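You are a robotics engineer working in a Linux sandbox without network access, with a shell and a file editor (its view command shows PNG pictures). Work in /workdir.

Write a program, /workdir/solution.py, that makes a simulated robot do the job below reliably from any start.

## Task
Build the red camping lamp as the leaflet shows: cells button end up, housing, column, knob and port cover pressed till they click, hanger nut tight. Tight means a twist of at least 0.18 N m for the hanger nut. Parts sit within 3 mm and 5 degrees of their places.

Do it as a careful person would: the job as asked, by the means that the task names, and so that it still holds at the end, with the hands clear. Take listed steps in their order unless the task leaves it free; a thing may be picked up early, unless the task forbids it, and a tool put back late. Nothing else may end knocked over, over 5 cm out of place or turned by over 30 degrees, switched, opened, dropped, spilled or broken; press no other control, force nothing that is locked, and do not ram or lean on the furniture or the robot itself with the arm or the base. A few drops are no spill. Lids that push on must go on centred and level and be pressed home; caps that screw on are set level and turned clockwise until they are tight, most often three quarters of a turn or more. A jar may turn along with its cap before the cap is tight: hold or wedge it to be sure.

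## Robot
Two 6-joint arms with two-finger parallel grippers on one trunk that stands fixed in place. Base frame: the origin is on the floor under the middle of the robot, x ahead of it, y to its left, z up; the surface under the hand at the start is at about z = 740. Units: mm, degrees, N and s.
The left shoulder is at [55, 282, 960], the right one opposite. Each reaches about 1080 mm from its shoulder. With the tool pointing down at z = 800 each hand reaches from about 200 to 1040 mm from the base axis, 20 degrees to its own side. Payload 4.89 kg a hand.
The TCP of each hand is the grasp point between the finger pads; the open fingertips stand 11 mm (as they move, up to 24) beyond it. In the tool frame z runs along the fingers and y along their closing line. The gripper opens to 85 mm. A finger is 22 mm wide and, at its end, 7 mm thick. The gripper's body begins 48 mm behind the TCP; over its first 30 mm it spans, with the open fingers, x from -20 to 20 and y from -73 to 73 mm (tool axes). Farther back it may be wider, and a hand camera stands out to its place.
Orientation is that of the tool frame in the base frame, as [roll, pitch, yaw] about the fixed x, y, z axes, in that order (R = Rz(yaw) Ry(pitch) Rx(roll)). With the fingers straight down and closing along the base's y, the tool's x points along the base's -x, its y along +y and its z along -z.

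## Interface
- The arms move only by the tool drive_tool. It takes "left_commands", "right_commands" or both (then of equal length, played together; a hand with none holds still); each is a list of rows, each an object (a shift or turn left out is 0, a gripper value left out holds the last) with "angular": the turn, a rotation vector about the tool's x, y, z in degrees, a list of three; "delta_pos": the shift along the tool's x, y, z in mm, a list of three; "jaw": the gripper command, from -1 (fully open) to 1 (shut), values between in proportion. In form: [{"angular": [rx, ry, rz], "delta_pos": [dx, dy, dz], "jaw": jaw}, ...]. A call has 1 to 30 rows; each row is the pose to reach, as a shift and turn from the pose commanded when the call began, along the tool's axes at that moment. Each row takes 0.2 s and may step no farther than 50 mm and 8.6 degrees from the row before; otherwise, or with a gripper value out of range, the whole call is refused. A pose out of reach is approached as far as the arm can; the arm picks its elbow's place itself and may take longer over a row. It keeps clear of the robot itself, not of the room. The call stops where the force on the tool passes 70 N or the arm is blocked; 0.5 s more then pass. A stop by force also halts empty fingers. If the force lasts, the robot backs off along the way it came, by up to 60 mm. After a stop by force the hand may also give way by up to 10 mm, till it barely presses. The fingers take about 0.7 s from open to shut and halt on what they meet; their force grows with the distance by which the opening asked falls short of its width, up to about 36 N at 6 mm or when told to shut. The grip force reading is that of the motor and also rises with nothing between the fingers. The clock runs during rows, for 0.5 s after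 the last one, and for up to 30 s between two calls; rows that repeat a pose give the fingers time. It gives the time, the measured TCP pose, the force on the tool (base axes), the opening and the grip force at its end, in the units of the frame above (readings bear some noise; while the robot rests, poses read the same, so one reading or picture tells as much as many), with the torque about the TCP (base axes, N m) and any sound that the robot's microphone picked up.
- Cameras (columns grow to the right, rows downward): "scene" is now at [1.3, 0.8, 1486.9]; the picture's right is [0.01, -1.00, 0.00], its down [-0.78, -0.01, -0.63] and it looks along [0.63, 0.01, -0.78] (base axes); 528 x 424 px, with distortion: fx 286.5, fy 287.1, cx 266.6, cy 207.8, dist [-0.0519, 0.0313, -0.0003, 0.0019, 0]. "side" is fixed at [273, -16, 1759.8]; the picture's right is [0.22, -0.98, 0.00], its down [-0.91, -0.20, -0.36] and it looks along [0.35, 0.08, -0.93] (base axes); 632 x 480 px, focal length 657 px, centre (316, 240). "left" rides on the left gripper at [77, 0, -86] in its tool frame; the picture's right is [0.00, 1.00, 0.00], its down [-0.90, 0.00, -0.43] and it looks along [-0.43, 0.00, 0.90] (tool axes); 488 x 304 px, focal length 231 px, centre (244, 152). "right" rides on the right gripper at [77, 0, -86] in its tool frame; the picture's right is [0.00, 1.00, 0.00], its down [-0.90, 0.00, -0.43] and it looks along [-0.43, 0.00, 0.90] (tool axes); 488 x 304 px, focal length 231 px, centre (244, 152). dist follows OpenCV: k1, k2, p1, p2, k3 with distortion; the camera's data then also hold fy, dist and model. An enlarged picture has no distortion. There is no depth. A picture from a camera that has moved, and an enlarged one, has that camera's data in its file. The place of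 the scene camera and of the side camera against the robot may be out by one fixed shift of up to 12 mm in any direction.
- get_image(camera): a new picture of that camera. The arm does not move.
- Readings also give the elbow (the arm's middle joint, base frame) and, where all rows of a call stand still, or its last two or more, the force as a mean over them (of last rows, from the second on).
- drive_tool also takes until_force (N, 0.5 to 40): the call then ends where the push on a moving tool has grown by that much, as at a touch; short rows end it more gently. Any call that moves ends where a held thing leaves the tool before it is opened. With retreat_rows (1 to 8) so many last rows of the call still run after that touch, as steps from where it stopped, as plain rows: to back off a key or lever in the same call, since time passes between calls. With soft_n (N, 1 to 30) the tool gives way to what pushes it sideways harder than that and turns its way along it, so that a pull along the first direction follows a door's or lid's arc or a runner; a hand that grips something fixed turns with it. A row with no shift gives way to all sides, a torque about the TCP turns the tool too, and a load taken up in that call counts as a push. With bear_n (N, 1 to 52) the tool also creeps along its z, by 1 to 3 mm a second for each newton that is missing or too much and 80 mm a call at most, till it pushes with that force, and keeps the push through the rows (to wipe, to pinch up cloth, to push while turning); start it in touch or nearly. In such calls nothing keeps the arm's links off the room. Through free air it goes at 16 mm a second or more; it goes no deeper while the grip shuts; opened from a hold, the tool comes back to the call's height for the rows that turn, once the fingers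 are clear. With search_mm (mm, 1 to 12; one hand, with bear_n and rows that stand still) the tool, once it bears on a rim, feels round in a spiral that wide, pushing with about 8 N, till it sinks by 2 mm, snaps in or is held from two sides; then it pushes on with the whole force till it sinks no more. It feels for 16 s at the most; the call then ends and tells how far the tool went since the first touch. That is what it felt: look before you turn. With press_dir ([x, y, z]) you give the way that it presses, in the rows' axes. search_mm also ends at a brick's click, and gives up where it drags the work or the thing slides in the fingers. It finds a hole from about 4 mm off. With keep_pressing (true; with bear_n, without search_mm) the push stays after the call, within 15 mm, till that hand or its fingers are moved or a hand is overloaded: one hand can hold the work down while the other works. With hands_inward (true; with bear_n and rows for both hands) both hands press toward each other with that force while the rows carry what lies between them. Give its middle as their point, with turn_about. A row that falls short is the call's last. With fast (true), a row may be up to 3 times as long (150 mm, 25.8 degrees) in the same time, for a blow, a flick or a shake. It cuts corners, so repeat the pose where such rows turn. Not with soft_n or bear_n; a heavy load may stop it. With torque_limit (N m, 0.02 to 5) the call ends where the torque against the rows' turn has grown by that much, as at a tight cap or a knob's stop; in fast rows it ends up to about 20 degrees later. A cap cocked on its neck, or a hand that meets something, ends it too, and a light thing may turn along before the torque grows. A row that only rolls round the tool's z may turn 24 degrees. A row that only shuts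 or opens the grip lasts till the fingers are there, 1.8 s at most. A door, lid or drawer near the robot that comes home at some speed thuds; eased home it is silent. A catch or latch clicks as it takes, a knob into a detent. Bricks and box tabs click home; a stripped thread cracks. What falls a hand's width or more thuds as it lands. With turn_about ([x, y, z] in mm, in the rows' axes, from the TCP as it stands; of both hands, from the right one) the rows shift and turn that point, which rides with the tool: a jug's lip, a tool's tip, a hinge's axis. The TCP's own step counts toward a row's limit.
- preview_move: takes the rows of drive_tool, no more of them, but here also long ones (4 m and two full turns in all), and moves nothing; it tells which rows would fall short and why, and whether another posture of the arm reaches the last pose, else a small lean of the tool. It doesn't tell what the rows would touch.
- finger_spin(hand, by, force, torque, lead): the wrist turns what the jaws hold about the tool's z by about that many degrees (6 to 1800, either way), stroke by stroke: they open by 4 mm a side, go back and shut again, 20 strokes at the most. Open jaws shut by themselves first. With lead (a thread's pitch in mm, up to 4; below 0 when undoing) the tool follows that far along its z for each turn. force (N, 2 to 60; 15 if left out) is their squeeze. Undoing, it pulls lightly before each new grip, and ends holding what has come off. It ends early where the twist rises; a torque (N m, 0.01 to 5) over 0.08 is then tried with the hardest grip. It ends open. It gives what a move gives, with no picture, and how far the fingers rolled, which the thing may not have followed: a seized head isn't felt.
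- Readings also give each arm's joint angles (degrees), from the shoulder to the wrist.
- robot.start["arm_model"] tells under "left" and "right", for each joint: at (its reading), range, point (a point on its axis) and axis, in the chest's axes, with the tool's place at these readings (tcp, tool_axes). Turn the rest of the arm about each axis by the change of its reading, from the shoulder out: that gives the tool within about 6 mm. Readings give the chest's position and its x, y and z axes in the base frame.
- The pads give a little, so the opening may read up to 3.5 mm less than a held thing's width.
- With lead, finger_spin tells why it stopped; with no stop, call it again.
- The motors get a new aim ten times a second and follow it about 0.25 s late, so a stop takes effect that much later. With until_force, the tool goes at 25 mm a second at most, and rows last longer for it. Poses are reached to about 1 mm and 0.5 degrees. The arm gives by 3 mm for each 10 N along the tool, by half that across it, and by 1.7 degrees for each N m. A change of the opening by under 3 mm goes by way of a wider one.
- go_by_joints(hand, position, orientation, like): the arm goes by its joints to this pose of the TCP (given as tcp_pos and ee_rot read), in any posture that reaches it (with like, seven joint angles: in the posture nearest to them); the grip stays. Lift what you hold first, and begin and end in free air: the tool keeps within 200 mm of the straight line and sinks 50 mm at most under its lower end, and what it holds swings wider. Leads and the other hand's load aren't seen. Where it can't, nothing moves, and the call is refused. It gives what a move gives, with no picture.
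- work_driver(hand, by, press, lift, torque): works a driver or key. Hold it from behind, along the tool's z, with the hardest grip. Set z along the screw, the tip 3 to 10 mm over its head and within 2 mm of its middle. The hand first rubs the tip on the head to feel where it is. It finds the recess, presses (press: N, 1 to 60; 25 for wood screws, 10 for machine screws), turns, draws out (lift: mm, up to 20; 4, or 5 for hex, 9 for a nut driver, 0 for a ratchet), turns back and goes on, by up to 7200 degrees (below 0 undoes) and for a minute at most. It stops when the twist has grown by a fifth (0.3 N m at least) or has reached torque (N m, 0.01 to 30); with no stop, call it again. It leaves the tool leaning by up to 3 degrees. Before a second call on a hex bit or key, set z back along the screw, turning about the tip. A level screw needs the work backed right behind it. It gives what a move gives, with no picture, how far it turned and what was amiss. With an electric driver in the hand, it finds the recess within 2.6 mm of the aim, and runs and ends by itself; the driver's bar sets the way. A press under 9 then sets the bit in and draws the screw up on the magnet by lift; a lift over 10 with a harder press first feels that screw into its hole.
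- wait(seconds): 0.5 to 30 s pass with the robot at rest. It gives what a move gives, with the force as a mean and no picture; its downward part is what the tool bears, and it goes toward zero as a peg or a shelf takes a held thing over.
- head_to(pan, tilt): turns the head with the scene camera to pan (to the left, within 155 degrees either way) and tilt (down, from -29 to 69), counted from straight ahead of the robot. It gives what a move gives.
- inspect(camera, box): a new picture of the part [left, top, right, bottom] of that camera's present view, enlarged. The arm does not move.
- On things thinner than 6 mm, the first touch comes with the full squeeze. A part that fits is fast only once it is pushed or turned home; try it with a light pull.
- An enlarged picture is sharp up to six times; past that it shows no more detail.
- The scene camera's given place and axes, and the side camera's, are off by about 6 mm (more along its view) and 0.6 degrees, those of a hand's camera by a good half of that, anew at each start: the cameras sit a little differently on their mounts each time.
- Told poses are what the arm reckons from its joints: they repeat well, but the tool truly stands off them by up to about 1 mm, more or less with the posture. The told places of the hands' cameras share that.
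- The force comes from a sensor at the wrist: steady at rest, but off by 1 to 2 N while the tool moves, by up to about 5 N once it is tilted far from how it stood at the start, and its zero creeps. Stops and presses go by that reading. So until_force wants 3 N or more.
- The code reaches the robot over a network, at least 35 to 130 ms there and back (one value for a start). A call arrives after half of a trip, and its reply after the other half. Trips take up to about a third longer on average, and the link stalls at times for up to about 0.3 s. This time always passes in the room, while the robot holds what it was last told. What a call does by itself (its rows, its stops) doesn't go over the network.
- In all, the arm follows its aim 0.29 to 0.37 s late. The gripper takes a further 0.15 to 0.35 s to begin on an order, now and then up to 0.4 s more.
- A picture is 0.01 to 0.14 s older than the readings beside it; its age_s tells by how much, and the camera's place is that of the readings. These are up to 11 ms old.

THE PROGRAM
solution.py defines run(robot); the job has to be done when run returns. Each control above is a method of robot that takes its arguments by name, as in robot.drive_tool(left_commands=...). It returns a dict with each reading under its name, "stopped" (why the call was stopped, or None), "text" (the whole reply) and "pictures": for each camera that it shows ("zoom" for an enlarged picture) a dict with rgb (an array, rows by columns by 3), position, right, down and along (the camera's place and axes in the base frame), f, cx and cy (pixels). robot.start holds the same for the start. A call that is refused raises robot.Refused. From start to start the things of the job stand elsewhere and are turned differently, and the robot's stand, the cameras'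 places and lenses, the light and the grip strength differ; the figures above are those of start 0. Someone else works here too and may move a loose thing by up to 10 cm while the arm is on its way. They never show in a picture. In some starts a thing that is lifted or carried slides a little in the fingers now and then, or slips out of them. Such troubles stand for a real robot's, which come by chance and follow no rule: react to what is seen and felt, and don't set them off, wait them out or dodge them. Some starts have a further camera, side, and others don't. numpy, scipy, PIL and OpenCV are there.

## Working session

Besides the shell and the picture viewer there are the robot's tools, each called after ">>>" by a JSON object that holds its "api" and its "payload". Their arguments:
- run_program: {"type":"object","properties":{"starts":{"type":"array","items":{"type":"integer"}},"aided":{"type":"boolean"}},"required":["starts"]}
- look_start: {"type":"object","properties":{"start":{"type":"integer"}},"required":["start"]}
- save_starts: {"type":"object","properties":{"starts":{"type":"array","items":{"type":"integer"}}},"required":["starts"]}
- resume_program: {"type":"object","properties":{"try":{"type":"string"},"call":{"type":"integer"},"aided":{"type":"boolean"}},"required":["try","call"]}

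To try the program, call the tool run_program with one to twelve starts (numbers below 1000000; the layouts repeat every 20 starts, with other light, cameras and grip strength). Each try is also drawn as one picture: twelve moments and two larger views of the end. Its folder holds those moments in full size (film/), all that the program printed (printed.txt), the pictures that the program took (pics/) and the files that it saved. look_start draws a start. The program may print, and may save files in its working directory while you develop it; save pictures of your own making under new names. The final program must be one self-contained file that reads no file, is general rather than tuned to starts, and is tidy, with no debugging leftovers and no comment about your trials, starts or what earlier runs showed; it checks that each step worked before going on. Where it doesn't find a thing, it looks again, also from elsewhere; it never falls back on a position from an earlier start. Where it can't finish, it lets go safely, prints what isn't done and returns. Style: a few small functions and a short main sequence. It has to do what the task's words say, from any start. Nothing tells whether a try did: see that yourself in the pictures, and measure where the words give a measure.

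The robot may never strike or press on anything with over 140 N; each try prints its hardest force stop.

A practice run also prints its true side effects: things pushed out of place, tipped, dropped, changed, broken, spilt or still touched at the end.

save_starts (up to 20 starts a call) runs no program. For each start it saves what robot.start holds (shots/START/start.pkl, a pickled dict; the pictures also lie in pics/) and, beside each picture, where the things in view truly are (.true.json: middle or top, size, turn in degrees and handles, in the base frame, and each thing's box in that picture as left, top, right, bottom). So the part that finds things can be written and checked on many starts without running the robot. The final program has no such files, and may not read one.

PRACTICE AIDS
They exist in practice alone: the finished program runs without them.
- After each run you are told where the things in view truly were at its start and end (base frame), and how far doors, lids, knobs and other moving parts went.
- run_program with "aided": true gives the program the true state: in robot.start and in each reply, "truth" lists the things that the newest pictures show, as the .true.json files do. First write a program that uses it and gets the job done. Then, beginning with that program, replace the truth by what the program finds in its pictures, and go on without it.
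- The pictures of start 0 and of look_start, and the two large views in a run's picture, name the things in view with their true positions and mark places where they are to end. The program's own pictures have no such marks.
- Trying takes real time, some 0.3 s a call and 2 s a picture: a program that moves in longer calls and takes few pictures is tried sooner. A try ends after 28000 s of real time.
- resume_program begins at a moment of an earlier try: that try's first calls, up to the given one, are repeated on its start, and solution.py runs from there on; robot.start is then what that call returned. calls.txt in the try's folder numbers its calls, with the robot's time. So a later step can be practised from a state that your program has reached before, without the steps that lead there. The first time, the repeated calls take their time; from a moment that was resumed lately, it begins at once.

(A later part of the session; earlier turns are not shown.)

```bash
cd /workdir && cat src/c_see.py
```

```text
# ---------------------------------------------------------------- measuring in pictures

class View:
    """A picture, the pose of its camera, and the shapes (with poses) that stand in its way."""

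    def __init__(self, picture, camera, blockers=()):
        self.camera, self.blockers, self.clear = camera, list(blockers), None
        self.rgb = picture["rgb"].astype(np.float32)
        self.smooth = cv2.GaussianBlur(self.rgb, (0, 0), 0.8)
        self.size = np.array(self.rgb.shape[1::-1])
        self.focal, self.centre = picture["f"], np.array([picture["cx"], picture["cy"]]) - 0.5

    def project(self, points, frame=np.eye(4)):
        local = apply(inv(self.camera) @ frame, points)
        return local[..., :2] / local[..., 2:].clip(1) * self.focal + self.centre

    def scale(self, point):
        """Pixels for each mm at this point."""
        return self.focal / apply(inv(self.camera), point)[2]

    def on_level(self, pixels, height):
        """The points at this height that show in these pixels."""
        eye, rays = self.camera[:3, 3], (pixels - self.centre) / self.focal @ self.camera[:3, :2].T + self.camera[:3, 2]
        return eye + rays * (height - eye[2]) / rays[..., 2:]

    def covered(self, groups, at=np.eye(4), margin=0):
        """The mask of the pixels that these groups of points enclose."""
        mask = np.zeros(self.size[::-1], np.uint8)
        for points in groups:
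            outline = cv2.convexHull((self.project(points, at).clip(-9e3, 9e3) * 8).astype(np.int32))
            cv2.fillConvexPoly(mask, outline, 1, shift=3)
            if margin:
                cv2.polylines(mask, [outline], True, 1, round(2 * margin), shift=3)
        return mask

    def silhouette(self, shape, at, margin=0):
        return self.covered(map(np.vstack, shape.solids), at, margin)

    def table_points(self):
        bare = cv2.erode((self.colours < 0).astype(np.uint8), np.ones((13, 13)))
        return self.on_level(4 * np.argwhere(bare[::4, ::4])[:, ::-1], TABLE)

    def begin_search(self, table, blockers=()):
        """Clears the pixels between these points of the table, except for the blockers'."""
        ahead = table[apply(inv(self.camera), table)[:, 2] > 100]
        self.clear = self.covered([ahead] if len(ahead) else [])
        for blocker in (*self.blockers, *blockers):
            self.block(*blocker)

    def block(self, shape, at):
        self.clear &= ~self.silhouette(shape, at, 3)

    @cached_property
    def colours(self):
        """For each pixel the index of its colour, or -1 for the table and the pale fringes of warm colours."""
        red, green, blue = np.log(self.smooth + 4).transpose(2, 0, 1)
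        tones = np.dstack([blue - red, green - (red + blue) / 2, green])
        table = (np.abs(tones - (0.21, 0.02, 5.0)) < (0.14, 0.05, 0.6)).all(2)
        usual = np.median(tones[table], axis=0) if table.any() else np.array([0.2, 0.02, 5.0])
        table &= (np.abs(tones - usual) < (0.06, 0.04, 0.5)).all(2)
        blurred = cv2.blur(np.dstack([(tones - usual) * table[..., None], table]).astype(np.float32), (41, 41))
        tones -= usual + blurred[..., :3] / (blurred[..., 3:] + 0.02)
        plain = ((tones > (-0.07, -0.06, -0.36)) & (tones < (0.12, 0.06, 0.2))).all(2)
        misfit = [(((tones - tone) * (1, 2.5, 0.6)) ** 2).sum(2) for tone in COLOURS.values()]
        index = np.argmin(misfit, axis=0)
        warm = cv2.dilate(np.isin(index, WARM).astype(np.uint8), np.ones((5, 5))) > 0
        return np.where(plain | warm & (index == PALE), -1, index)

    def showing(self, colours):
        wanted = np.array([name in colours for name in COLOURS] + [False], np.uint8)
        return wanted[self.colours] & self.clear

    def edges(self, shape, at):
        """The shape's edge points that show in the picture, their pixels and the normals there."""
        eye = self.camera[:3, 3]
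        step = 4 / self.scale(apply(at, shape.corners.mean(0)))
        points, ways = shape.edges(apply(inv(at), eye), step)
        pixels = self.project(points, at)
        seen = ((pixels > 4) & (pixels < self.size - 5)).all(1)
        for blocker, frame in self.blockers:
            seen &= ~blocker.hides(apply(inv(frame) @ at, points), apply(inv(frame), eye), 0.4)
        normals = (self.project(points + 0.1 * ways, at) - pixels)[:, ::-1] * [1, -1]
        normals /= norm(normals, axis=1, keepdims=True) + 1e-9
        return points[seen], pixels[seen], normals[seen]

    def find_edges(self, pixels, normals, reach):
        """How far along each normal the picture has an edge, and how strong that is."""
        offsets = np.arange(-reach - 2, reach + 2.1, 0.5)
        lines = pixels[:, None] + offsets[:, None] * normals[:, None]
        aside = (normals[:, ::-1] * [1.5, -1.5])[:, None]
        profile = sum(sampled(self.smooth, lines + side * aside) for side in (-1, 0, 1)) / 3
        slope = norm(profile[:, 4:] - profile[:, :-4], axis=2) / 2
        before, here, after, offsets = slope[:, :-2], slope[:, 1:-1], slope[:, 2:], offsets[3:-3]
        merit = ((here >= before) & (here > after)) * np.sqrt(here) * np.exp(-(offsets / reach) ** 2)
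        best = np.arange(len(pixels)), merit.argmax(1)
        bend = np.minimum(before - 2 * here + after, -1e-6)
        return (offsets + 0.25 * (before - after) / bend)[best], here[best] * (merit[best] > 0)


def sampled(image, pixels):
    return cv2.remap(image, pixels.astype(np.float32), None, cv2.INTER_LINEAR,
                     borderMode=cv2.BORDER_REPLICATE)


def varied(at, pivot, change):
    """The pose after a shift and turn along the pivot frame's axes."""
    return pivot @ pose(change[:3], change[3:]) @ inv(pivot) @ at


def grid(x=(0,), y=(0,), z=(0,), rx=(0,), ry=(0,), rz=(0,)):
    """All changes of a pose that are made of these shifts and turns."""
    return np.array(list(product(x, y, z, rx, ry, rz)), float)


def coarse_fit(view, shape, at, pivot, changes, blur):
    """Of these changes of the pose, the one that lays the shape's edges best on the picture's."""
    points, _, normals = view.edges(shape, at)
    if len(points) < 10:
        return np.zeros(6)
    points, normals = (part[::len(part) // 150 + 1] for part in (points, normals))
    sigma = max(1.0, blur * view.scale(apply(at, points.mean(0))))
    image = cv2.GaussianBlur(view.rgb, (0, 0), sigma)
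    turns = Rotation.from_rotvec(changes[:, 3:], degrees=True).as_matrix()
    pixels = view.project(apply(inv(pivot) @ at, points) @ turns.transpose(0, 2, 1) + changes[:, None, :3], pivot)
    slope = norm(sampled(image, pixels + sigma * normals) - sampled(image, pixels - sigma * normals), axis=2)
    return changes[np.minimum(slope, 30).sum(1).argmax()]


Fit = namedtuple("Fit", "at share merit")


def fit(view, shape, at, pivot, spread, change=None, reaches=(1.5, 1.0, 0.6, 0.4, 0.3)):
    """Lays the shape's edges on the picture's. The spread tells how far the pose may be off,
    along and about the pivot's axes. Gives the pose, the share of edge points that were found,
    and by how many those outnumber the others."""
    spread = np.maximum(spread, 1e-3)
    change = np.zeros(6) if change is None else change.copy()
    for reach in reaches:
        now = varied(at, pivot, change)
        points, pixels, normals = view.edges(shape, now)
        if len(points) < 10:
            return Fit(at, 0.0, -np.inf)
        scale = view.scale(apply(now, points.mean(0)))
        found, strength = view.find_edges(pixels, normals, max(2, round(reach * scale)))
        rates = np.array([((view.project(points, varied(at, pivot, change + 0.01 * axis)) - pixels)
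                           * normals).sum(1) / 0.01 for axis in np.eye(6)]).T
        trust = np.clip((strength - 2) / 8, 0, 1) * min(1, 30 / len(points)) / (0.3 + 0.03 * scale) ** 2
        step = np.zeros(6)
        for _ in range(6):
            weights = trust / (1 + ((found - rates @ step) / max(0.6, reach * scale / 3)) ** 2)
            prior = 1 / (spread ** 2 + ((change + step) / 3) ** 2)
            step = np.linalg.solve(rates.T @ (rates * weights[:, None]) + np.diag(prior),
                                   rates.T @ (found * weights) - prior * change)
        change += step
    met = (np.abs(found - rates @ step) < max(1.0, 0.25 * scale)) & (strength > 2.5)
    return Fit(varied(at, pivot, change), met.mean(), (2 * met - 1).sum())


# ---------------------------------------------------------------- finding things

FAINT = 0.2  # a rating at which a thing counts as not found


def matches(view, thing):
    """For each patch of the thing's colours and each way it may rest: the rest's odds and a pose."""
    mask = cv2.morphologyEx(view.showing(thing.colours), cv2.MORPH_CLOSE, np.ones((5, 5)))
    for outline in cv2.findContours(mask, cv2.RETR_EXTERNAL, cv2.CHAIN_APPROX_SIMPLE)[0]:
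        if cv2.contourArea(outline) < 20:
            continue
        patch = cv2.drawContours(np.zeros_like(mask), [outline], 0, 1, -1) & view.clear
        for odds, poses in thing.ways_to_rest():
            overlap, at = best(covering(view, thing.shape, at, patch) for at in poses)
            if overlap > 0.3:
                yield odds, at


def covering(view, shape, at, patch):
    """Slides the shape over the table till it covers the patch. Gives their overlap and the pose."""
    def middle(mask):
        moments = cv2.moments(mask, True)
        return view.on_level(np.array([moments["m10"], moments["m01"]]) / max(1, moments["m00"]), height)

    height = TABLE + min(30, np.ptp(apply(at, shape.corners)[:, 2]) / 2)
    aim = middle(patch)
    at = pose((*aim[:2], 0)) @ at
    for _ in range(4):
        mask = view.silhouette(shape, at) & view.clear
        overlap = cv2.countNonZero(mask & patch) / max(1, cv2.countNonZero(mask | patch))
        shift = aim - middle(mask)
        if overlap < 0.1 or norm(shift) < 1.5:
            break
        at = pose(shift) @ at
    return overlap, at


def likeness(views, masks, shape, at):
    """How well the masks fill the shape's silhouettes and stay out of a band round them, up to 1.
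    Being hidden, or in few views, counts a little against it."""
    counts = [(0, 40, 0, 0, 40)]
    for view, mask in zip(views, masks):
        whole = view.silhouette(shape, at)
        if cv2.countNonZero(whole):
            band = view.silhouette(shape, at, 6 * view.scale(at[:3, 3])) & view.clear & ~whole
            counts.append([cv2.countNonZero(part) for part in (whole & mask, whole & view.clear, whole, band & mask, band)])
    filled, shown, whole, spilt, band = np.sum(counts, axis=0)
    return filled / (0.8 * shown + 0.2 * whole + 0.5 * whole / max(1, len(counts) - 1)) - spilt / band


def climb(rate, shape, at, axes):
    """Shifts and turns the shape along these of the six axes while its rating grows. Gives the rating and the pose."""
    score, step = rate(at), shape.size / 6
    while step > 1:
        pivot = pose(apply(at, shape.corners).mean(0))
        changes = np.diag([step] * 3 + [150 * step / shape.size] * 3)[axes]
        rival, moved = best((rate(moved), moved) for moved in (varied(at, pivot, c) for c in (*changes, *-changes)))
        score, at, step = (rival, moved, step) if rival > score else (score, at, step / 2)
    return score, at


def find(views, thing):
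    """The rating and the pose on the table, or None, in which the thing fits its colours in all views best."""
    rate = partial(likeness, views, [view.showing(thing.colours) for view in views], thing.shape)
    guesses = [match for view in views for match in matches(view, thing)]
    guesses += [] if thing.at is None else [(1.6, thing.at)]
    guesses.sort(key=lambda guess: -guess[0] * rate(guess[1]))
    climbed = [(odds, *climb(rate, thing.shape, at, [0, 1, 5])) for odds, at in guesses[:4]]
    return best([(FAINT, None)] + [(odds * score, at) for odds, score, at in climbed])


def hot_spots(views, masks, table, blur):
    """The points over the table on which the masks of the most views agree."""
    low, high = table.min(0), table.max(0)
    points = np.moveaxis(np.mgrid[low[0]:high[0]:6, low[1]:high[1]:6, TABLE + 6:TABLE + 200:6], 0, -1)
    votes = sum(sampled(np.pad(cv2.GaussianBlur(mask - np.float32(0.1) * view.clear, (0, 0), blur), 1),
                        view.project(points.reshape(len(points), -1, 3)) + 1) for view, mask in zip(views, masks))
    return points.reshape(-1, 3)[votes.ravel().argsort()[-500:]]


def find_astray(views, part, table, lamp):
    """The rating and the pose, at any height and turn outside the lamp, in which the part fits its colour best."""
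    def rated(at):
        inside = -lamp.shape.distance(apply(inv(lamp.at) @ at, shape.corners[::3])).min()
        return likeness(views, masks, shape, at) - max(0, inside - 2) / 50, at

    shape, chance, middle = part.shape, np.random.default_rng(0), pose(part.shape.corners.mean(0))
    masks = [cv2.morphologyEx(view.showing(part.colours[:1]), cv2.MORPH_OPEN, np.ones((3, 3))) for view in views]
    guesses = [rated(pose(spot, chance.uniform(-180, 180, 3)) @ inv(middle))
               for spot in hot_spots(views, masks, table, shape.size / 10)]
    for step in np.geomspace(0.2, 0.01, 14):
        guesses = sorted(guesses, key=lambda guess: guess[0])[-round(3 + 100 * step):]
        changes = chance.normal(0, step, (len(guesses), 8, 6)) * np.repeat([shape.size, 200], 3)
        guesses = [best([guess] + [rated(varied(guess[1], guess[1] @ middle, change)) for change in tries])
                   for guess, tries in zip(guesses, changes)]
    return best(guesses)


def settle(view, shape, at, reach, yaw):
    """Fits a shape that rests on the table within so many mm and degrees of this pose."""
    pivot = pose(apply(at, shape.corners).mean(0))
    step = max(0.7, reach / 10)
    shifts = np.arange(-reach, reach + 0.1, step)
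    change = coarse_fit(view, shape, at, pivot, grid(shifts, shifts, rz=np.linspace(-yaw, yaw, 5)), 0.6 * step)
    return fit(view, shape, at, pivot, (reach, reach, 0.2, 0, 0, yaw), change, (2 * step, step, 0.6, 0.4, 0.3))


def recognise(view, thing):
    """Of all ways in which the thing may rest near its expected place, the one that fits best."""
    place = pose((*thing.middle[:2], 0))
    fits = [(odds, settle(view, thing.shape, place @ at, 8, 6 * (len(poses) > 1)))
            for odds, poses in thing.ways_to_rest() for at in poses]
    return best((odds * found.merit, found) for odds, found in fits)[1]
```

```bash
cd /workdir && cat src/e_bench.py
```

```text
# ---------------------------------------------------------------- the table

class Bench:
    """The two hands, and what is known of the things on the table."""

    def __init__(self, robot):
        self.hands = Hand(robot, "left"), Hand(robot, "right")
        self.leaflet = Thing("leaflet", LEAFLET, ("pale", "dark", "red"), 180, (STANDS,))
        self.lamp = Thing("base", BASE, ("dark",), 360, (STANDS,))
        self.parts, self.table = parts_in_order(), None
        # In the order of the search: what is large or plain in colour comes first, and the first cell after its twin.
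        self.things = [self.leaflet, self.lamp, Thing("cell stand", CELL_STAND, ("brown",), 180, (STANDS,)),
                       *sorted(self.parts[::-1], key=lambda part: (part.shape is CONE or part.shape is COVER, -part.shape.size)),
                       Thing("column stand", COLUMN_STAND, ("brown",), 90, (STANDS,))]

    def other(self, hand):
        return self.hands[hand is self.hands[0]]

    def holder(self, part):
        return next((hand for hand in self.hands if hand.part is part), None)

    def obstacles(self, *but):
        return [(thing.shape, thing.at) for thing in self.things
                if thing.at is not None and thing not in but and not self.holder(thing)]

    def overhead(self, hand, tool, shape):
        """The tool's pose when lifted over all but the leaflet, and drawn in as far as the reach requires."""
        top = max([TABLE + 110] + [apply(at, other.corners)[:, 2].max() for other, at in self.obstacles(self.leaflet)])
        tool = raised(tool, max(0, top + 25 - apply(tool, shape.corners)[:, 2].min()))
        inward = (hand.shoulder - tool[:3, 3]) * [1, 1, 0]
        poses = [pose(inward * pull / norm(inward)) @ tool for pull in range(0, 200, 20)]
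        return next(filter(hand.reaches, poses), tool)

    def travel(self, hand, goal, opening=None):
        """Goes up, across and down to the goal, well clear of everything."""
        shape, other = hand.bulk, self.other(hand)
        obstacles = self.obstacles() + [(other.bulk, other.tool)]
        start, end = self.overhead(hand, hand.tool, shape), self.overhead(hand, goal, shape)
        detours = [top_down((x, y * hand.side, max(start[2, 3], end[2, 3]))) for x, y in ((480, 150), (600, 400))]
        routes = [hand.swing(start, end)] + [hand.swing(start, via) + hand.swing(via, end) for via in detours]
        route = cheapest(routes, lambda route: sum(
            0.05 + crowding(shape, tool, obstacles, 22) if hand.reaches(tool) else np.inf for tool in route))
        if route is None:
            raise Failed(f"the {hand.name} hand finds no free way")
        hand.move(start, *route, goal, opening=opening)

    def park(self, hand):
        if apart(hand.tool, hand.home)[0] > 20:
            self.travel(hand, hand.home)

    def visit(self, hand, goal, opening=None):
        """Travels to the goal with the other hand out of the way."""
        self.park(self.other(hand))
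        self.travel(hand, goal, opening)

    def sweep(self, yaw):
        """Pictures of the whole table from high up."""
        views = []
        for hand in self.hands:
            for x, y in ((470, 385), (620, 385), (760, 385), (760, 130), (620, 130), (470, 130)):
                station = top_down((x, y * hand.side, 1040), yaw)
                if hand.reaches(station):
                    self.visit(hand, station, None if hand.part else 85)
                    views.append(hand.picture((50, 0, 438, 242)))
        return views

    def survey(self, views):
        """Finds the things in these pictures of the table, except in its far corners, where posts stand."""
        table = np.vstack([view.table_points() for view in views])
        outward = table[:, :2] @ WALLS.T
        limits = outward.max(0) + (-5, -90, 15, -90)
        self.table = table[(outward < limits).all(1)]
        for hand in self.hands:
            hand.limits = limits
        for view in views:
            view.begin_search(self.table)
        for thing in sorted(self.things, key=lambda thing: thing.at is None):
            if not self.holder(thing):
                thing.rating, thing.at = find(views, thing)
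                for view in views if thing.at is not None else ():
                    view.block(thing.shape, thing.at)

    def trace(self, views, part):
        """Seeks a part that has fallen on or against something."""
        pieces = [(BASE, self.lamp.at, ("dark",))] + [(piece.shape, self.lamp.at @ pose(piece.seat), piece.colours)
                                                      for piece in self.parts if piece not in self.things]
        loose = [(thing.shape, thing.at, thing.colours) for thing in self.things if thing not in (part, self.lamp)]
        alike = [(shape, at) for shape, at, colours in pieces + loose
                 if at is not None and (part.colours[0] in colours or shape is CELL and part.shape is COVER)]
        for view in views:
            view.begin_search(self.table, alike)
        rating, at = find_astray(views, part, self.table, self.lamp)
        if rating > part.rating + 0.1:
            part.at, part.astray = at, True

    def examine(self, hand, thing):
        """Finds from close by how the thing rests."""
        found = recognise(hand.look(thing.corners, 14, self.obstacles(thing)), thing)
        if found.share < (0.35 if thing is self.lamp else 0.47):
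            raise Failed(f"the {thing.name} is not where it was")
        thing.at = cheapest([found.at @ turn for turn in yaws(thing.symmetry)], lambda at: apart(at, thing.at)[1])

    def add(self, part):
        """Takes the part as a piece of the lamp."""
        self.things.remove(part)
        self.lamp.shape = self.lamp.shape.joined(part.shape, inv(self.lamp.at) @ part.at)
        self.lamp.colours += part.colours
```

```bash
cd /workdir && cat src/d_hand.py
```

```text
# ---------------------------------------------------------------- the hands

CLEARANCE = 9.0  # by how much the open fingers are wider than a part
WALLS = np.array([(0, -1), (1, -1), (1, 0), (1, 1)])  # toward the right wall, a post, the back wall and a post
CAMERA = pose((77, 0, -86), (0, -25.57, 0)) @ pose(turn=(0, 0, 90))


def tip(opening):
    """How far the fingertips stand beyond the TCP."""
    return np.sqrt(57.5 ** 2 - (opening / 2 - 5.65) ** 2) - 33.65


def pads(opening):
    outline = np.vstack([oblong(22, 37.4, 0, rounding=5)[:10], oblong(22, 37.4, 0)[2:]])
    faces = [(-opening / 2 - 6.7, -opening / 2 - 0.1), (opening / 2 + 0.1, opening / 2 + 6.7)]
    return Shape([[upright(outline + [0, tip(opening) - 18.7, face]) for face in pair] for pair in faces])


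@lru_cache(None)
def fingers(opening):
    """The pads with what carries them."""
    backs = [block(15, 8, -50, tip(opening) - 5, y=side * (opening / 2 + 10)) for side in (-1, 1)]
    links = [block(36, 36, -60, tip(opening) - 38, y=side * (opening / 2 + 18)) for side in (-1, 1)]
    return Shape(pads(opening).solids + backs + links)


@lru_cache(None)
def gripper(opening):
    """The whole hand, with its camera and the wrist."""
    return Shape(fingers(opening).solids + [block(40, 146, -78, -48), block(152, 76, -150, -70, x=19),
                                            cylinder(48, -300, -150, corners=12)])


def axes_of(picture):
    frame = pose(picture["position"])
    frame[:3, :3] = Rotation.from_matrix(np.c_[picture["right"], picture["down"], picture["along"]]).as_matrix()
    return frame


def between(start, end, step):
    """Poses from after the start to the end, at most so many mm and 8 degrees apart."""
    change = inv(start) @ end
    shift, turn = change[:3, 3], turn_of(change)
    count = int(max(norm(shift) / step, norm(turn) / 8)) + 1
    return [start @ pose(shift * k / count, turn * k / count) for k in range(1, count + 1)]


def jaw_for(opening):
    return float(np.clip(1 - (opening + 0.3) / 42.6, -1, 1)) if opening else 1.0


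class Hand:
    def __init__(self, robot, name):
        self.robot, self.name = robot, name
        self.side = 1 if name == "left" else -1
        self.shoulder = np.add(robot.start["chest position"], robot.start["arm_model"][name]["point"][0])
        self.home = top_down((400, 430 * self.side, 1000))
        self.limits = np.inf  # how far it may go toward the walls; the survey measures that
        self.mount = CAMERA
        self.part = self.hold = self.width = None
        self.read(robot.start, top_down((0, 0, 0)))

    def read(self, reply, aim):
        """Takes in the readings. Their angles are coarse, so the aim's turn counts where they agree."""
        self.reply = reply
        self.tool = pose(reply[self.name + "_tcp_pos"])
        self.tool[:3, :3] = Rotation.from_euler("xyz", reply[self.name + "_ee_rot"], degrees=True).as_matrix()
        if norm(turn_of(inv(aim) @ self.tool)) < 0.8:
            self.tool[:3, :3] = aim[:3, :3]
        self.opening = reply[self.name + "_opening"]
        self.force = np.array(reply[self.name + "_wrist_force"])
        self.twist = abs(reply[self.name + "_moment"][2])
        return reply

    @property
    def held(self):
        """The pose of the part in the hand."""
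        return self.tool @ self.hold

    @property
    def bulk(self):
        """The shape of the hand with what it holds."""
        shape = gripper(round(self.opening))
        return shape.joined(self.part.shape, self.hold) if self.part else shape

    @property
    def roll(self):
        return self.posture(self.tool)[2]

    def posture(self, tool):
        """For a pose of the tool: the forearm's end, the sine of the wrist's bend and the last joint's angle."""
        wrist = apply(tool, (0, 0, -242)) - self.shoulder
        heading = np.arctan2(wrist[1], wrist[0]) + self.side * np.arcsin(min(1, 133 / norm(wrist[:2])))
        across = np.array([-np.sin(heading), np.cos(heading), 0])
        link = np.cross(tool[:3, 2], across)
        forearm = self.shoulder + wrist + self.side * 133 * across - 100 * link / norm(link)
        return forearm, norm(link), np.degrees(np.arctan2(link @ tool[:3, 1], -link @ tool[:3, 0]))

    def reaches(self, tool):
        forearm, bend, roll = self.posture(tool)
        return 220 < norm(forearm - self.shoulder) < 805 and bend > 0.4 and abs(roll) < 170

    def effort(self, tool):
        """A cost for the turn of the last joint to this pose; infinite out of reach or near a wall."""
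        forearm, _, roll = self.posture(tool)
        points = np.vstack([forearm - (0, 40, 0), apply(tool, gripper(85).corners)])
        if (points[:, :2] @ WALLS.T > self.limits).any() or not self.reaches(tool):
            return np.inf
        return abs(roll) / 150 + abs(roll - self.roll) / 300

    def swing(self, start, end):
        """Poses from the start to the end, along which the last joint turns evenly."""
        first, last = self.posture(start)[2], self.posture(end)[2]
        count = int(max(norm(end[:3, 3] - start[:3, 3]) / 44, abs(last - first) / 6.5,
                        norm(end[:3, 2] - start[:3, 2]) * 13)) + 1
        path = [start]
        for share in np.arange(1, count + 1) / count:
            mixed = start + share * (end - start)
            lean = Rotation.align_vectors([mixed[:3, 2]], [path[-1][:3, 2]])[0]
            tool = pose(mixed[:3, 3])
            tool[:3, :3] = lean.as_matrix() @ path[-1][:3, :3]
            path.append(tool @ level((0, 0, 0), first + share * (last - first) - self.posture(tool)[2]))
        return path[1:]

    def drive(self, rows, aim=None, **options):
        try:
            reply = self.robot.drive_tool(**{self.name + "_commands": rows}, **options)
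        except self.robot.Refused as refusal:
            raise Failed(refusal) from None
        self.read(reply, self.tool if aim is None else aim)
        if self.part and self.opening < max(self.width - 5, 0.7):
            part, self.part = self.part, None
            self.set_opening(self.width + CLEARANCE)
            raise Failed(f"the {part.name} slipped out")
        return reply

    def move(self, *goals, step=45, opening=None, **options):
        """Goes through these poses in straight lines. Only a limit among the options may stop it."""
        path = [self.tool]
        for goal in goals:
            path += between(path[-1], goal, step)
        path = path[1:] + [path[-1]]
        jaw = {} if opening is None else {"jaw": jaw_for(opening)}
        origin = self.tool
        for first in range(0, len(path), 20):
            changes = [inv(origin) @ goal for goal in path[first:first + 20]]
            rows = [{"delta_pos": list(change[:3, 3]), "angular": list(turn_of(change)), **jaw} for change in changes]
            origin = origin @ changes[-1]
            if self.drive(rows, origin, **options)["stopped"]:
                if options:
                    return
                raise Failed(self.reply["stopped"])

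    def feel(self, goal):
        """Goes slowly to the goal or to a touch."""
        self.move(goal, step=4, until_force=4)

    def press(self, force, **options):
        """Pushes along the fingers. Tells whether something clicked."""
        return "snap" in self.drive([{}] * 6, bear_n=force, **options)["text"]

    def spin(self, angle):
        """Turns the last joint alone."""
        self.drive([{"angular": [0, 0, turned]} for turned in np.linspace(0, angle, int(abs(angle) / 23) + 2)])

    def set_opening(self, opening):
        self.drive([{"jaw": jaw_for(opening)}])

    def take(self, part, at, width):
        """Shuts the fingers on the part at this pose."""
        self.set_opening(0)
        if self.opening < 1 or abs(self.opening + 1 - width) > 3 and not part.astray:
            self.set_opening(width + CLEARANCE)
            raise Failed(f"the fingers missed the {part.name}")
        self.part, self.hold, self.width = part, inv(self.tool) @ at, self.opening
        part.touched, part.tried, part.astray = True, False, False

    def let_go(self, height, width=0):
        """Opens the fingers a little over their hold or this width, and lifts their tips to this height."""
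        self.part, slack = None, max(0, self.force[2]) / 2  # a push leaves the aim deeper than the tool
        self.set_opening(max(self.opening, width) + CLEARANCE)
        lowest = apply(self.tool, pads(self.opening).corners)[:, 2].min()
        self.move(raised(self.tool, max(0, height - lowest) + slack), step=20)

    def picture(self, box):
        """An enlarged picture from the hand's camera, in which the fingers and their load are in the way."""
        picture = self.robot.inspect(camera=self.name, box=[int(side) for side in box])["pictures"]["zoom"]
        self.tool[:3, :3] = axes_of(picture)[:3, :3] @ CAMERA[:3, :3].T
        load = [(self.part.shape, self.held)] if self.part else []
        return View(picture, self.tool @ self.mount, [(fingers(round(self.opening, 1)), self.tool.copy())] + load)

    def look(self, points, margin, blockers=()):
        """A picture of these points and a margin round them."""
        local = apply(inv(self.tool @ self.mount), points)
        pixels = local[:, :2] / local[:, 2:].clip(20) * 231 + [244, 152]
        border = 231 * margin / local[:, 2].clip(20).min()
        view = self.picture([*(pixels.min(0) - border).clip(0, [448, 264]),
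                             *(pixels.max(0) + border).clip(40, [488, 304])])
        view.blockers += blockers
        return view

    def calibrate(self):
        """Finds how the camera truly sits on the hand, from the open fingers in its picture."""
        shape, self.mount = pads(self.opening), CAMERA
        for reach in (9, 1):
            view = self.look(apply(self.tool, shape.corners), reach + 5)
            view.blockers.clear()
            shifts = range(-reach, reach + 1)
            changes = [coarse_fit(view, shape, self.tool, view.camera, grid(shifts, shifts, [2 * z]), 0.5) for z in shifts]
            fits = [fit(view, shape, self.tool, view.camera, (4, 4, 4, 0.3, 0.3, 0.3), change) for change in changes]
            share, seen = best((found.share, found.at) for found in fits)
            self.mount = inv(seen) @ view.camera
        if share < 0.6:
            raise Failed(f"the {self.name} camera doesn't see its fingers")
```

```bash
cd /workdir && cat src/f_steps.py
```

```text
# ---------------------------------------------------------------- getting a part into a hand

# The tool's pose in the part's frame, the width between the pads, and how far these reach over the part.
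Grasp = namedtuple("Grasp", "tool width depth")


def grasp_at(part, tips):
    """The grasp with the fingertips at this pose in the part's frame."""
    points = apply(inv(tips), part.shape.points)
    points = points[(np.abs(points[:, 0]) < 11) & (points[:, 2] < 0)]
    half = np.abs(points[:, 1]).max(initial=0)
    depth = min(-points[side * points[:, 1] > half - 1.5, 2].min(initial=0) for side in (-1, 1))
    return Grasp(tips @ pose((0, 0, -tip(min(85, 2 * half)))), 2 * half, depth)


def mounting_grasps(part):
    """From the part's upper end. The board is held off its middle, so that the fingers pass the cells."""
    tips = top_down((0, -3, part.grip), 90) if part.shape is BOARD else top_down((0, 0, part.grip))
    return [grasp_at(part, turn @ tips) for turn in part.turns]


def passing_grasps(part):
    """From above, on the lower end of a part that lies or is overturned."""
    hilt = part.grip - 3.5 if part.grip >= 8 else 7
    if part.at[2, 2] < -0.7:
        return [grasp_at(part, turn @ pose((0, 0, min(hilt, 15)))) for turn in yaws(min(part.symmetry, 90))]
    x, y, z = apply(part.at, (0, 0, min(hilt - 11, part.shape.size / 2)))
    place = x, y, max(TABLE + 1.2, z - 12)
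    return [grasp_at(part, inv(part.at) @ top_down(place, heading(part.at[:, 2]) + yaw)) for yaw in (0, 180)]


def shifting_grasps(part):
    """Leaning if need be; a part that lies may also be taken near an end, or by its highest bit."""
    standing, lying = part.at[2, 2] > 0.7, abs(part.at[2, 2]) < 0.7
    height = part.at[2, 3] + part.grip if standing else part.middle[2] - 12
    end, top = np.ptp(part.shape.corners[:, 2]) / 2 - 5, part.corners[:, 2].max()
    spots = [(0, height), *product((-end, end) if lying else (), (height, top - 3.2))]
    frame = level((*part.middle[:2], 0), heading(part.at[:, 2 if lying else 0]))
    turns = yaws(15 if standing and len(part.turns) > 2 else 90)
    places = [pose((x, 0, max(z, TABLE + 1.2 + abs(lean) / 5.5))) @ turn @ pose(turn=(0, 180 + lean, 0))
              for (x, z), turn, lean in product(spots, turns, (0, -10, 10, -20, 20, -35, 35))]
    return [grasp_at(part, inv(part.at) @ frame @ place) for place in places]


def rescuing_grasps(part):
    """From any side, at several points along the axis of a part that has gone astray or lies in a tight place."""
    length, top = part.shape.corners[:, 2].max(), part.corners[:, 2].max()
    spots = apply(part.at, [(0, 0, z) for z in np.linspace(4, length - 4, int(length / 15) + 2)])
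    spots = [(x, y, max(z + rise, top - 28)) for (x, y, z), rise in product(spots, (-2, 3))]
    places = [level((x, y, max(z, TABLE + 1.2 + abs(lean) / 5.5)), heading(part.at[:, 2])) @ turn
              @ pose(turn=(0, 180 + lean, 0))
              for (x, y, z), turn, lean in product(spots, yaws(15), (0, -20, 20, -35, 35, -50, 50))]
    return [grasp_at(part, inv(part.at) @ place) for place in places]


def hover(part, grasp):
    """The tool's pose over the part, from where it looks at it."""
    tool = part.at @ grasp.tool
    return raised(tool, max(part.corners[:, 2].max() + 35, TABLE + 90) + tip(grasp.width) - tool[2, 3])


def grasp_cost(bench, hand, part, grasp):
    tool = part.at @ grasp.tool
    if grasp.width > 70 or grasp.depth < 2 or not (hand.reaches(tool) and hand.reaches(hover(part, grasp))):
        return np.inf
    return (hand.effort(tool) + 20 * (1 + tool[2, 2]) - tool[1, 3] * hand.side / 300 + 30 / grasp.depth ** 2
            + crowding(gripper(round(grasp.width + CLEARANCE)), tool, bench.obstacles(part)))


def seat_cost(bench, hand, part, hold, seat):
    """The cost of bringing the part, held like this, to its seat at this turn."""
    tool = lowest_pose(bench, bench.lamp.at @ seat @ inv(hold))
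    if not (hand.reaches(tool) and hand.reaches(raised(tool, part.entry + 25))):
        return np.inf
    effort = hand.posture(tool)[2] / 30 if part.shape is NUT else hand.effort(tool)
    return effort + crowding(gripper(round(np.ptp(part.shape.corners[:, 1]) + CLEARANCE)), tool, bench.obstacles(part))


def seats(part):
    return [pose(part.seat) @ turn for turn in part.turns]


def lowest_pose(bench, tool):
    """The tool's pose, or as near to it as the lamp's top lets the palm come."""
    return raised(tool, max(0, bench.lamp.corners[:, 2].max() - 44 - tool[2, 3]))


def can_mount(bench, hand, part):
    hold = inv(mounting_grasps(part)[0].tool)
    return any(seat_cost(bench, hand, part, hold, seat) < np.inf for seat in seats(part))


def plan_pick(bench, part):
    """A hand, its grasp, and what it has to do with the part before that can be mounted."""
    def cost(plan):
        return grasp_cost(bench, plan[0], part, plan[1]) + 4 * (plan[2] is set_down)

    mounters = [hand for hand in bench.hands if can_mount(bench, hand, part)]
    if not mounters:
        raise Failed(f"no hand can bring the {part.name} to the lamp")
    if part.at[2, 2] > 0.7:
        plans = [*product(mounters, mounting_grasps(part), [None])]
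    else:
        plans = [*product(map(bench.other, mounters), passing_grasps(part), [hand_over])]
    plans += product(bench.hands, shifting_grasps(part), [set_down])
    plan = None if part.astray else cheapest(plans, cost)
    plan = plan or cheapest(product(bench.hands, rescuing_grasps(part), [set_down]), cost)
    if plan is None:
        raise Failed(f"no hand can get at the {part.name}")
    return plan


def grip(hand, part, grasp):
    """Comes down on the part and shuts the fingers."""
    tool = part.at @ grasp.tool
    hand.move(raised(tool, part.corners[:, 2].max() + 6 + tip(grasp.width) - tool[2, 3]))
    hand.feel(tool)
    if hand.tool[2, 3] > tool[2, 3] + 2:
        raise Failed(f"the fingers met something over the {part.name}")
    hand.take(part, part.at, grasp.width)


def pick(bench, part):
    """Lifts the part. Gives the hand and what it has to do next."""
    part.tried = True
    for _ in range(3):
        hand, grasp, sequel = plan_pick(bench, part)
        expected = part.at
        bench.visit(hand, hover(part, grasp), grasp.width + CLEARANCE)
        bench.examine(hand, part)
        if (apart(expected, part.at) < (8, 12)).all() and grasp_cost(bench, hand, part, grasp) < np.inf:
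            break
    else:
        raise Failed(f"the {part.name} looks different each time")
    grip(hand, part, grasp)
    hand.move(raised(hand.tool, 25), step=10)
    return hand, sequel


def check_hold(hand):
    """Measures how the part sits in the fingers."""
    shape = hand.part.shape
    view = hand.look(apply(hand.held, shape.corners), 8)
    view.blockers.pop()
    pivot = hand.tool @ pose((0, 0, tip(hand.opening) - 5))
    change = coarse_fit(view, shape, hand.held, pivot, grid(x=range(-5, 6), z=range(-4, 11), ry=range(-12, 13, 2)), 0.6)
    kept = fit(view, shape, hand.held, pivot, (0.4, 0.3, 0.5, 0.3, 0.5, 0.5))
    slid = fit(view, shape, hand.held, pivot, (3, 0.3, 3, 0.5, 4, 2), change)
    found = kept if kept.share > slid.share - 0.08 else slid
    if found.share < 0.45:
        raise Failed(f"the {hand.part.name} doesn't show in the hand")
    hand.hold = inv(hand.tool) @ found.at


def set_down(bench, hand):
    """Puts the part down, as it is held, at a free place that both hands reach."""
    part, room = hand.part, Shape([cylinder(30, 0, 120, corners=12)])
    places = [pose((x, y, TABLE)) for x in range(420, 700, 20) for y in range(-200, 201, 20)]
    place = cheapest(places, lambda place: crowding(room, place, bench.obstacles(), 70) + max(
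        other.effort(place @ top_down((0, 0, 150))) for other in bench.hands) / 10)
    part.at, shape = hand.held, hand.bulk
    rest = pose((*-part.middle[:2], 25 - apply(hand.tool, shape.corners)[:, 2].min())) @ hand.tool
    tool = cheapest([] if place is None else [place @ turn @ rest for turn in yaws(30)],
                    lambda tool: hand.effort(tool) + crowding(shape, raised(tool, -25), bench.obstacles()))
    if tool is None:
        raise Failed(f"there is no room to put the {part.name} down")
    bench.visit(hand, tool)
    with suppress(Failed):
        check_hold(hand)
    hand.feel(raised(hand.tool, -60))
    part.at = raised(hand.held, TABLE - apply(hand.held, part.shape.corners)[:, 2].min())
    hand.let_go(part.corners[:, 2].max() + 15)


def rescue(bench, part):
    """Lifts a part off what it has fallen on, gripping it as deep as the fingers get, and puts it on the table."""
    part.tried = False
    hand, grasp, _ = plan_pick(bench, part)
    bench.visit(hand, hover(part, grasp), grasp.width + CLEARANCE)
    hand.feel(raised(part.at @ grasp.tool, -8))
    hand.move(raised(hand.tool, 1.5))
    hand.take(part, part.at, grasp.width)
    hand.move(raised(hand.tool, 25), step=10)
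    set_down(bench, hand)


def meeting(giver, taker, grasp):
    """The giver's pose in free air in which both hands are at ease for the taker's grasp."""
    def cost(tool):
        other = tool @ giver.hold @ grasp.tool
        bend = min(giver.posture(tool)[1], taker.posture(other)[1])
        return giver.effort(tool) + taker.effort(other) + 20 * other[2, 2] - 5 * bend

    lean = np.degrees(np.arccos((giver.hold @ grasp.tool)[2, 2].clip(-1, 1))) / 2
    return cheapest([level((520, 0, 1050), yaw) @ pose(turn=(-lean * giver.side, 0, 0)) @ top_down((0, 0, 25), roll)
                     for yaw in range(-45, 46, 15) for roll in range(0, 360, 15)], cost)


def hand_over(bench, giver):
    """Passes the part to the other hand, which takes it from its upper end."""
    part, taker = giver.part, bench.other(giver)
    grasp = cheapest(mounting_grasps(part), lambda grasp: crowding(
        gripper(round(grasp.width + CLEARANCE)), giver.hold @ grasp.tool, [(gripper(round(giver.opening)), np.eye(4))]))
    offer = grasp and meeting(giver, taker, grasp)
    if offer is None:
        raise Failed(f"the {part.name} can't be passed on")
    bench.visit(giver, offer)
    check_hold(giver)
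    bench.travel(taker, giver.held @ grasp.tool @ pose((0, 0, -45)), grasp.width + CLEARANCE + 3)
    shape = part.shape.joined(pads(giver.opening), inv(giver.hold))
    view = taker.look(apply(giver.held, part.shape.corners), 15, [(fingers(round(giver.opening)), giver.tool)])
    pivot = pose(apply(giver.held, part.shape.corners.mean(0)))
    change = coarse_fit(view, shape, giver.held, pivot, grid(*[range(-3, 4)] * 3), 0.6)
    found = fit(view, shape, giver.held, pivot, (1.2, 1.2, 1.2, 0.4, 0.4, 0.4), change)
    if found.share < 0.4:
        raise Failed(f"the {taker.name} hand doesn't see the {part.name}")
    taker.move(found.at @ grasp.tool @ pose((0, 0, -22)))
    taker.feel(found.at @ grasp.tool)
    taker.take(part, found.at, grasp.width)
    giver.part = None
    giver.set_opening(giver.opening + CLEARANCE + 5)
    giver.move(giver.tool @ pose((0, 0, -70)), step=20)
    bench.park(giver)


def fetch(bench, part):
    """Gets the part into a hand that can mount it."""
    for _ in range(3):
        hand, sequel = pick(bench, part)
        if sequel:
            sequel(bench, hand)
        if bench.holder(part):
            return
    raise Failed(f"the {part.name} can't be gripped for mounting")


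# ---------------------------------------------------------------- mounting

def check_lamp(bench, hand, reach):
    """Measures where the lamp stands, within so many mm of where it stood."""
    lamp = bench.lamp
    view = hand.look(lamp.corners, 5, bench.obstacles(lamp))
    found = settle(view, lamp.shape, lamp.at, reach, reach / 2)
    found = fit(view, lamp.shape, found.at, pose(found.at[:3, 3]), (2, 2, 1, 0, 0, 2), reaches=(0.8, 0.5, 0.3))
    if found.share < 0.45:
        raise Failed("the lamp is not where it was")
    lamp.at = found.at


def line_up(bench, hand):
    """Brings the part just over its place on the lamp."""
    part = hand.part
    seat = cheapest(seats(part), lambda seat: seat_cost(bench, hand, part, hand.hold, seat))
    if seat is None:
        raise Failed(f"the {hand.name} hand can't bring the {part.name} to the lamp")

    def over(height):
        return raised(bench.lamp.at @ seat @ inv(hand.hold), height)

    high = bench.overhead(hand, over(part.entry + 25), hand.bulk)
    if apart(high, over(part.entry + 25))[0] > 20:
        bench.visit(hand, high)
        check_lamp(bench, hand, 8)
        hand.move(over(part.entry + 25))
    else:
        bench.visit(hand, over(part.entry + 25))
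    check_hold(hand)
    check_lamp(bench, hand, 5)
    hand.move(over(part.entry + 10), step=20)
    for height in (6, 3):
        goal = over(part.entry + height)
        if norm((goal - hand.tool)[:2, 3]) < 0.45:
            goal[:2, 3] = hand.tool[:2, 3]
        hand.move(goal)


def gap(bench, part, at):
    """How far this pose of the part is over its seat."""
    return at[2, 3] - bench.lamp.at[2, 3] - part.seat[2]


def insert(bench, hand):
    """Lowers the part into its place till it touches."""
    line_up(bench, hand)
    hand.feel(lowest_pose(bench, raised(hand.tool, -gap(bench, hand.part, hand.held) - 8)))


def press_home(bench, hand):
    """Presses the part into its seat, unless the palm is down at the column, along which it will slide."""
    part, clicked = hand.part, "snap" in hand.reply["text"]
    if lowest_pose(bench, raised(hand.tool, -3))[2, 3] > hand.tool[2, 3] - 2:
        return check_lamp(bench, hand, 3)
    clicked |= hand.press(10)
    if not clicked and gap(bench, part, hand.held) > 3:
        clicked |= hand.press(10, search_mm=3)
    for force in (20, 30):
        if part.clicks and not clicked and gap(bench, part, hand.held) < 3:
            clicked |= hand.press(force)
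    if not clicked and not -5 < gap(bench, part, hand.held) < (1 if part.clicks else 3):
        raise Failed(f"the {part.name} didn't go home")


def screw(hand, angle, **options):
    """Turns the nut clockwise about its axis, as far as the wrist can. Gives the angle that it went."""
    start, axis = hand.roll, pose(hand.held[:3, 3])
    angle = min(angle, 165 - start)
    hand.move(*[axis @ level((0, 0, 0), -turned) @ inv(axis) @ hand.tool
                for turned in np.linspace(0, angle, int(abs(angle) / 7.9) + 2)[1:]], **options)
    return hand.roll - start


def regrip(hand, height):
    """Takes the nut, which has come down to this height, anew by its eye, with the wrist turned back."""
    nut, at = hand.part, level((*hand.held[:2, 3], height), heading(hand.held[:, 0]))
    grasps = [grasp_at(nut, top_down((0, 0, 19), yaw)) for yaw in (0, 180)]
    grasp = cheapest(grasps, lambda grasp: (hand.posture(at @ grasp.tool)[2] + 168) % 360)
    hand.let_go(height + 22, nut.shape.size)
    hand.spin(hand.posture(at @ grasp.tool)[2] - hand.roll)
    hand.move(at @ grasp.tool)
    hand.take(nut, at, grasp.width)


def tighten(hand):
    """Screws the nut down till it takes well over the twist that counts as tight.
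    A push on the nut's shoulder keeps the lamp from turning along."""
    top, turned = hand.held[2, 3], screw(hand, 330, bear_n=8, torque_limit=0.1)
    while turned < (THREAD / PITCH + 2) * 360:
        regrip(hand, top - PITCH * turned / 360)
        hand.press(30)
        turned += screw(hand, 330, bear_n=30, torque_limit=0.12)
        while hand.roll < 162:
            turned += screw(hand, 5, bear_n=30)
            if hand.twist > 1.8 * TIGHT:
                return
    raise Failed("the nut doesn't get tight")


def mount(bench, hand):
    """Makes the part fast in its place, lets go and looks at it."""
    part = hand.part
    press_home(bench, hand)
    part.at = cheapest([bench.lamp.at @ seat for seat in seats(part)], lambda at: apart(at, hand.held)[1])
    try:
        if part.shape is NUT:
            tighten(hand)
            part.at = raised(hand.held, -gap(bench, part, hand.held) - THREAD)
    finally:
        hand.let_go(max(bench.lamp.corners[:, 2].max(), part.corners[:, 2].max()) + 15)
    view = hand.look(part.corners, 8, bench.obstacles(part))
    change = coarse_fit(view, part.shape, part.at, part.at, grid(*[np.arange(-3.5, 3.6, 0.7)] * 2), 0.5)
    found = fit(view, part.shape, part.at, part.at, (1.5, 1.5, 1, 1, 1, 1), change)
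    if found.share < 0.4 or (apart(part.at, found.at) > (4.5, 6)).any():
        raise Failed(f"the {part.name} doesn't show in its seat")


def find_on_lamp(bench, hand, part):
    """The part's pose if it shows in or over its seat, or else None."""
    poses = [bench.lamp.at @ pose(part.seat) @ turn for turn in yaws(15 if part.shape is NUT else 360, 180)]
    corners = apply(poses[0], part.shape.corners)
    view = hand.look(np.vstack([corners, corners + (0, 0, part.entry)]), 10, bench.obstacles(part))
    heights = grid(z=np.arange(-THREAD if part.shape is NUT else 0, part.entry + 3))
    fits = [fit(view, part.shape, at, at, (1, 1, 3, 2, 2, 3), coarse_fit(view, part.shape, at, at, heights, 0.6))
            for at in poses]
    return best([(0.6, None)] + [(found.share, found.at) for found in fits])[1]
```

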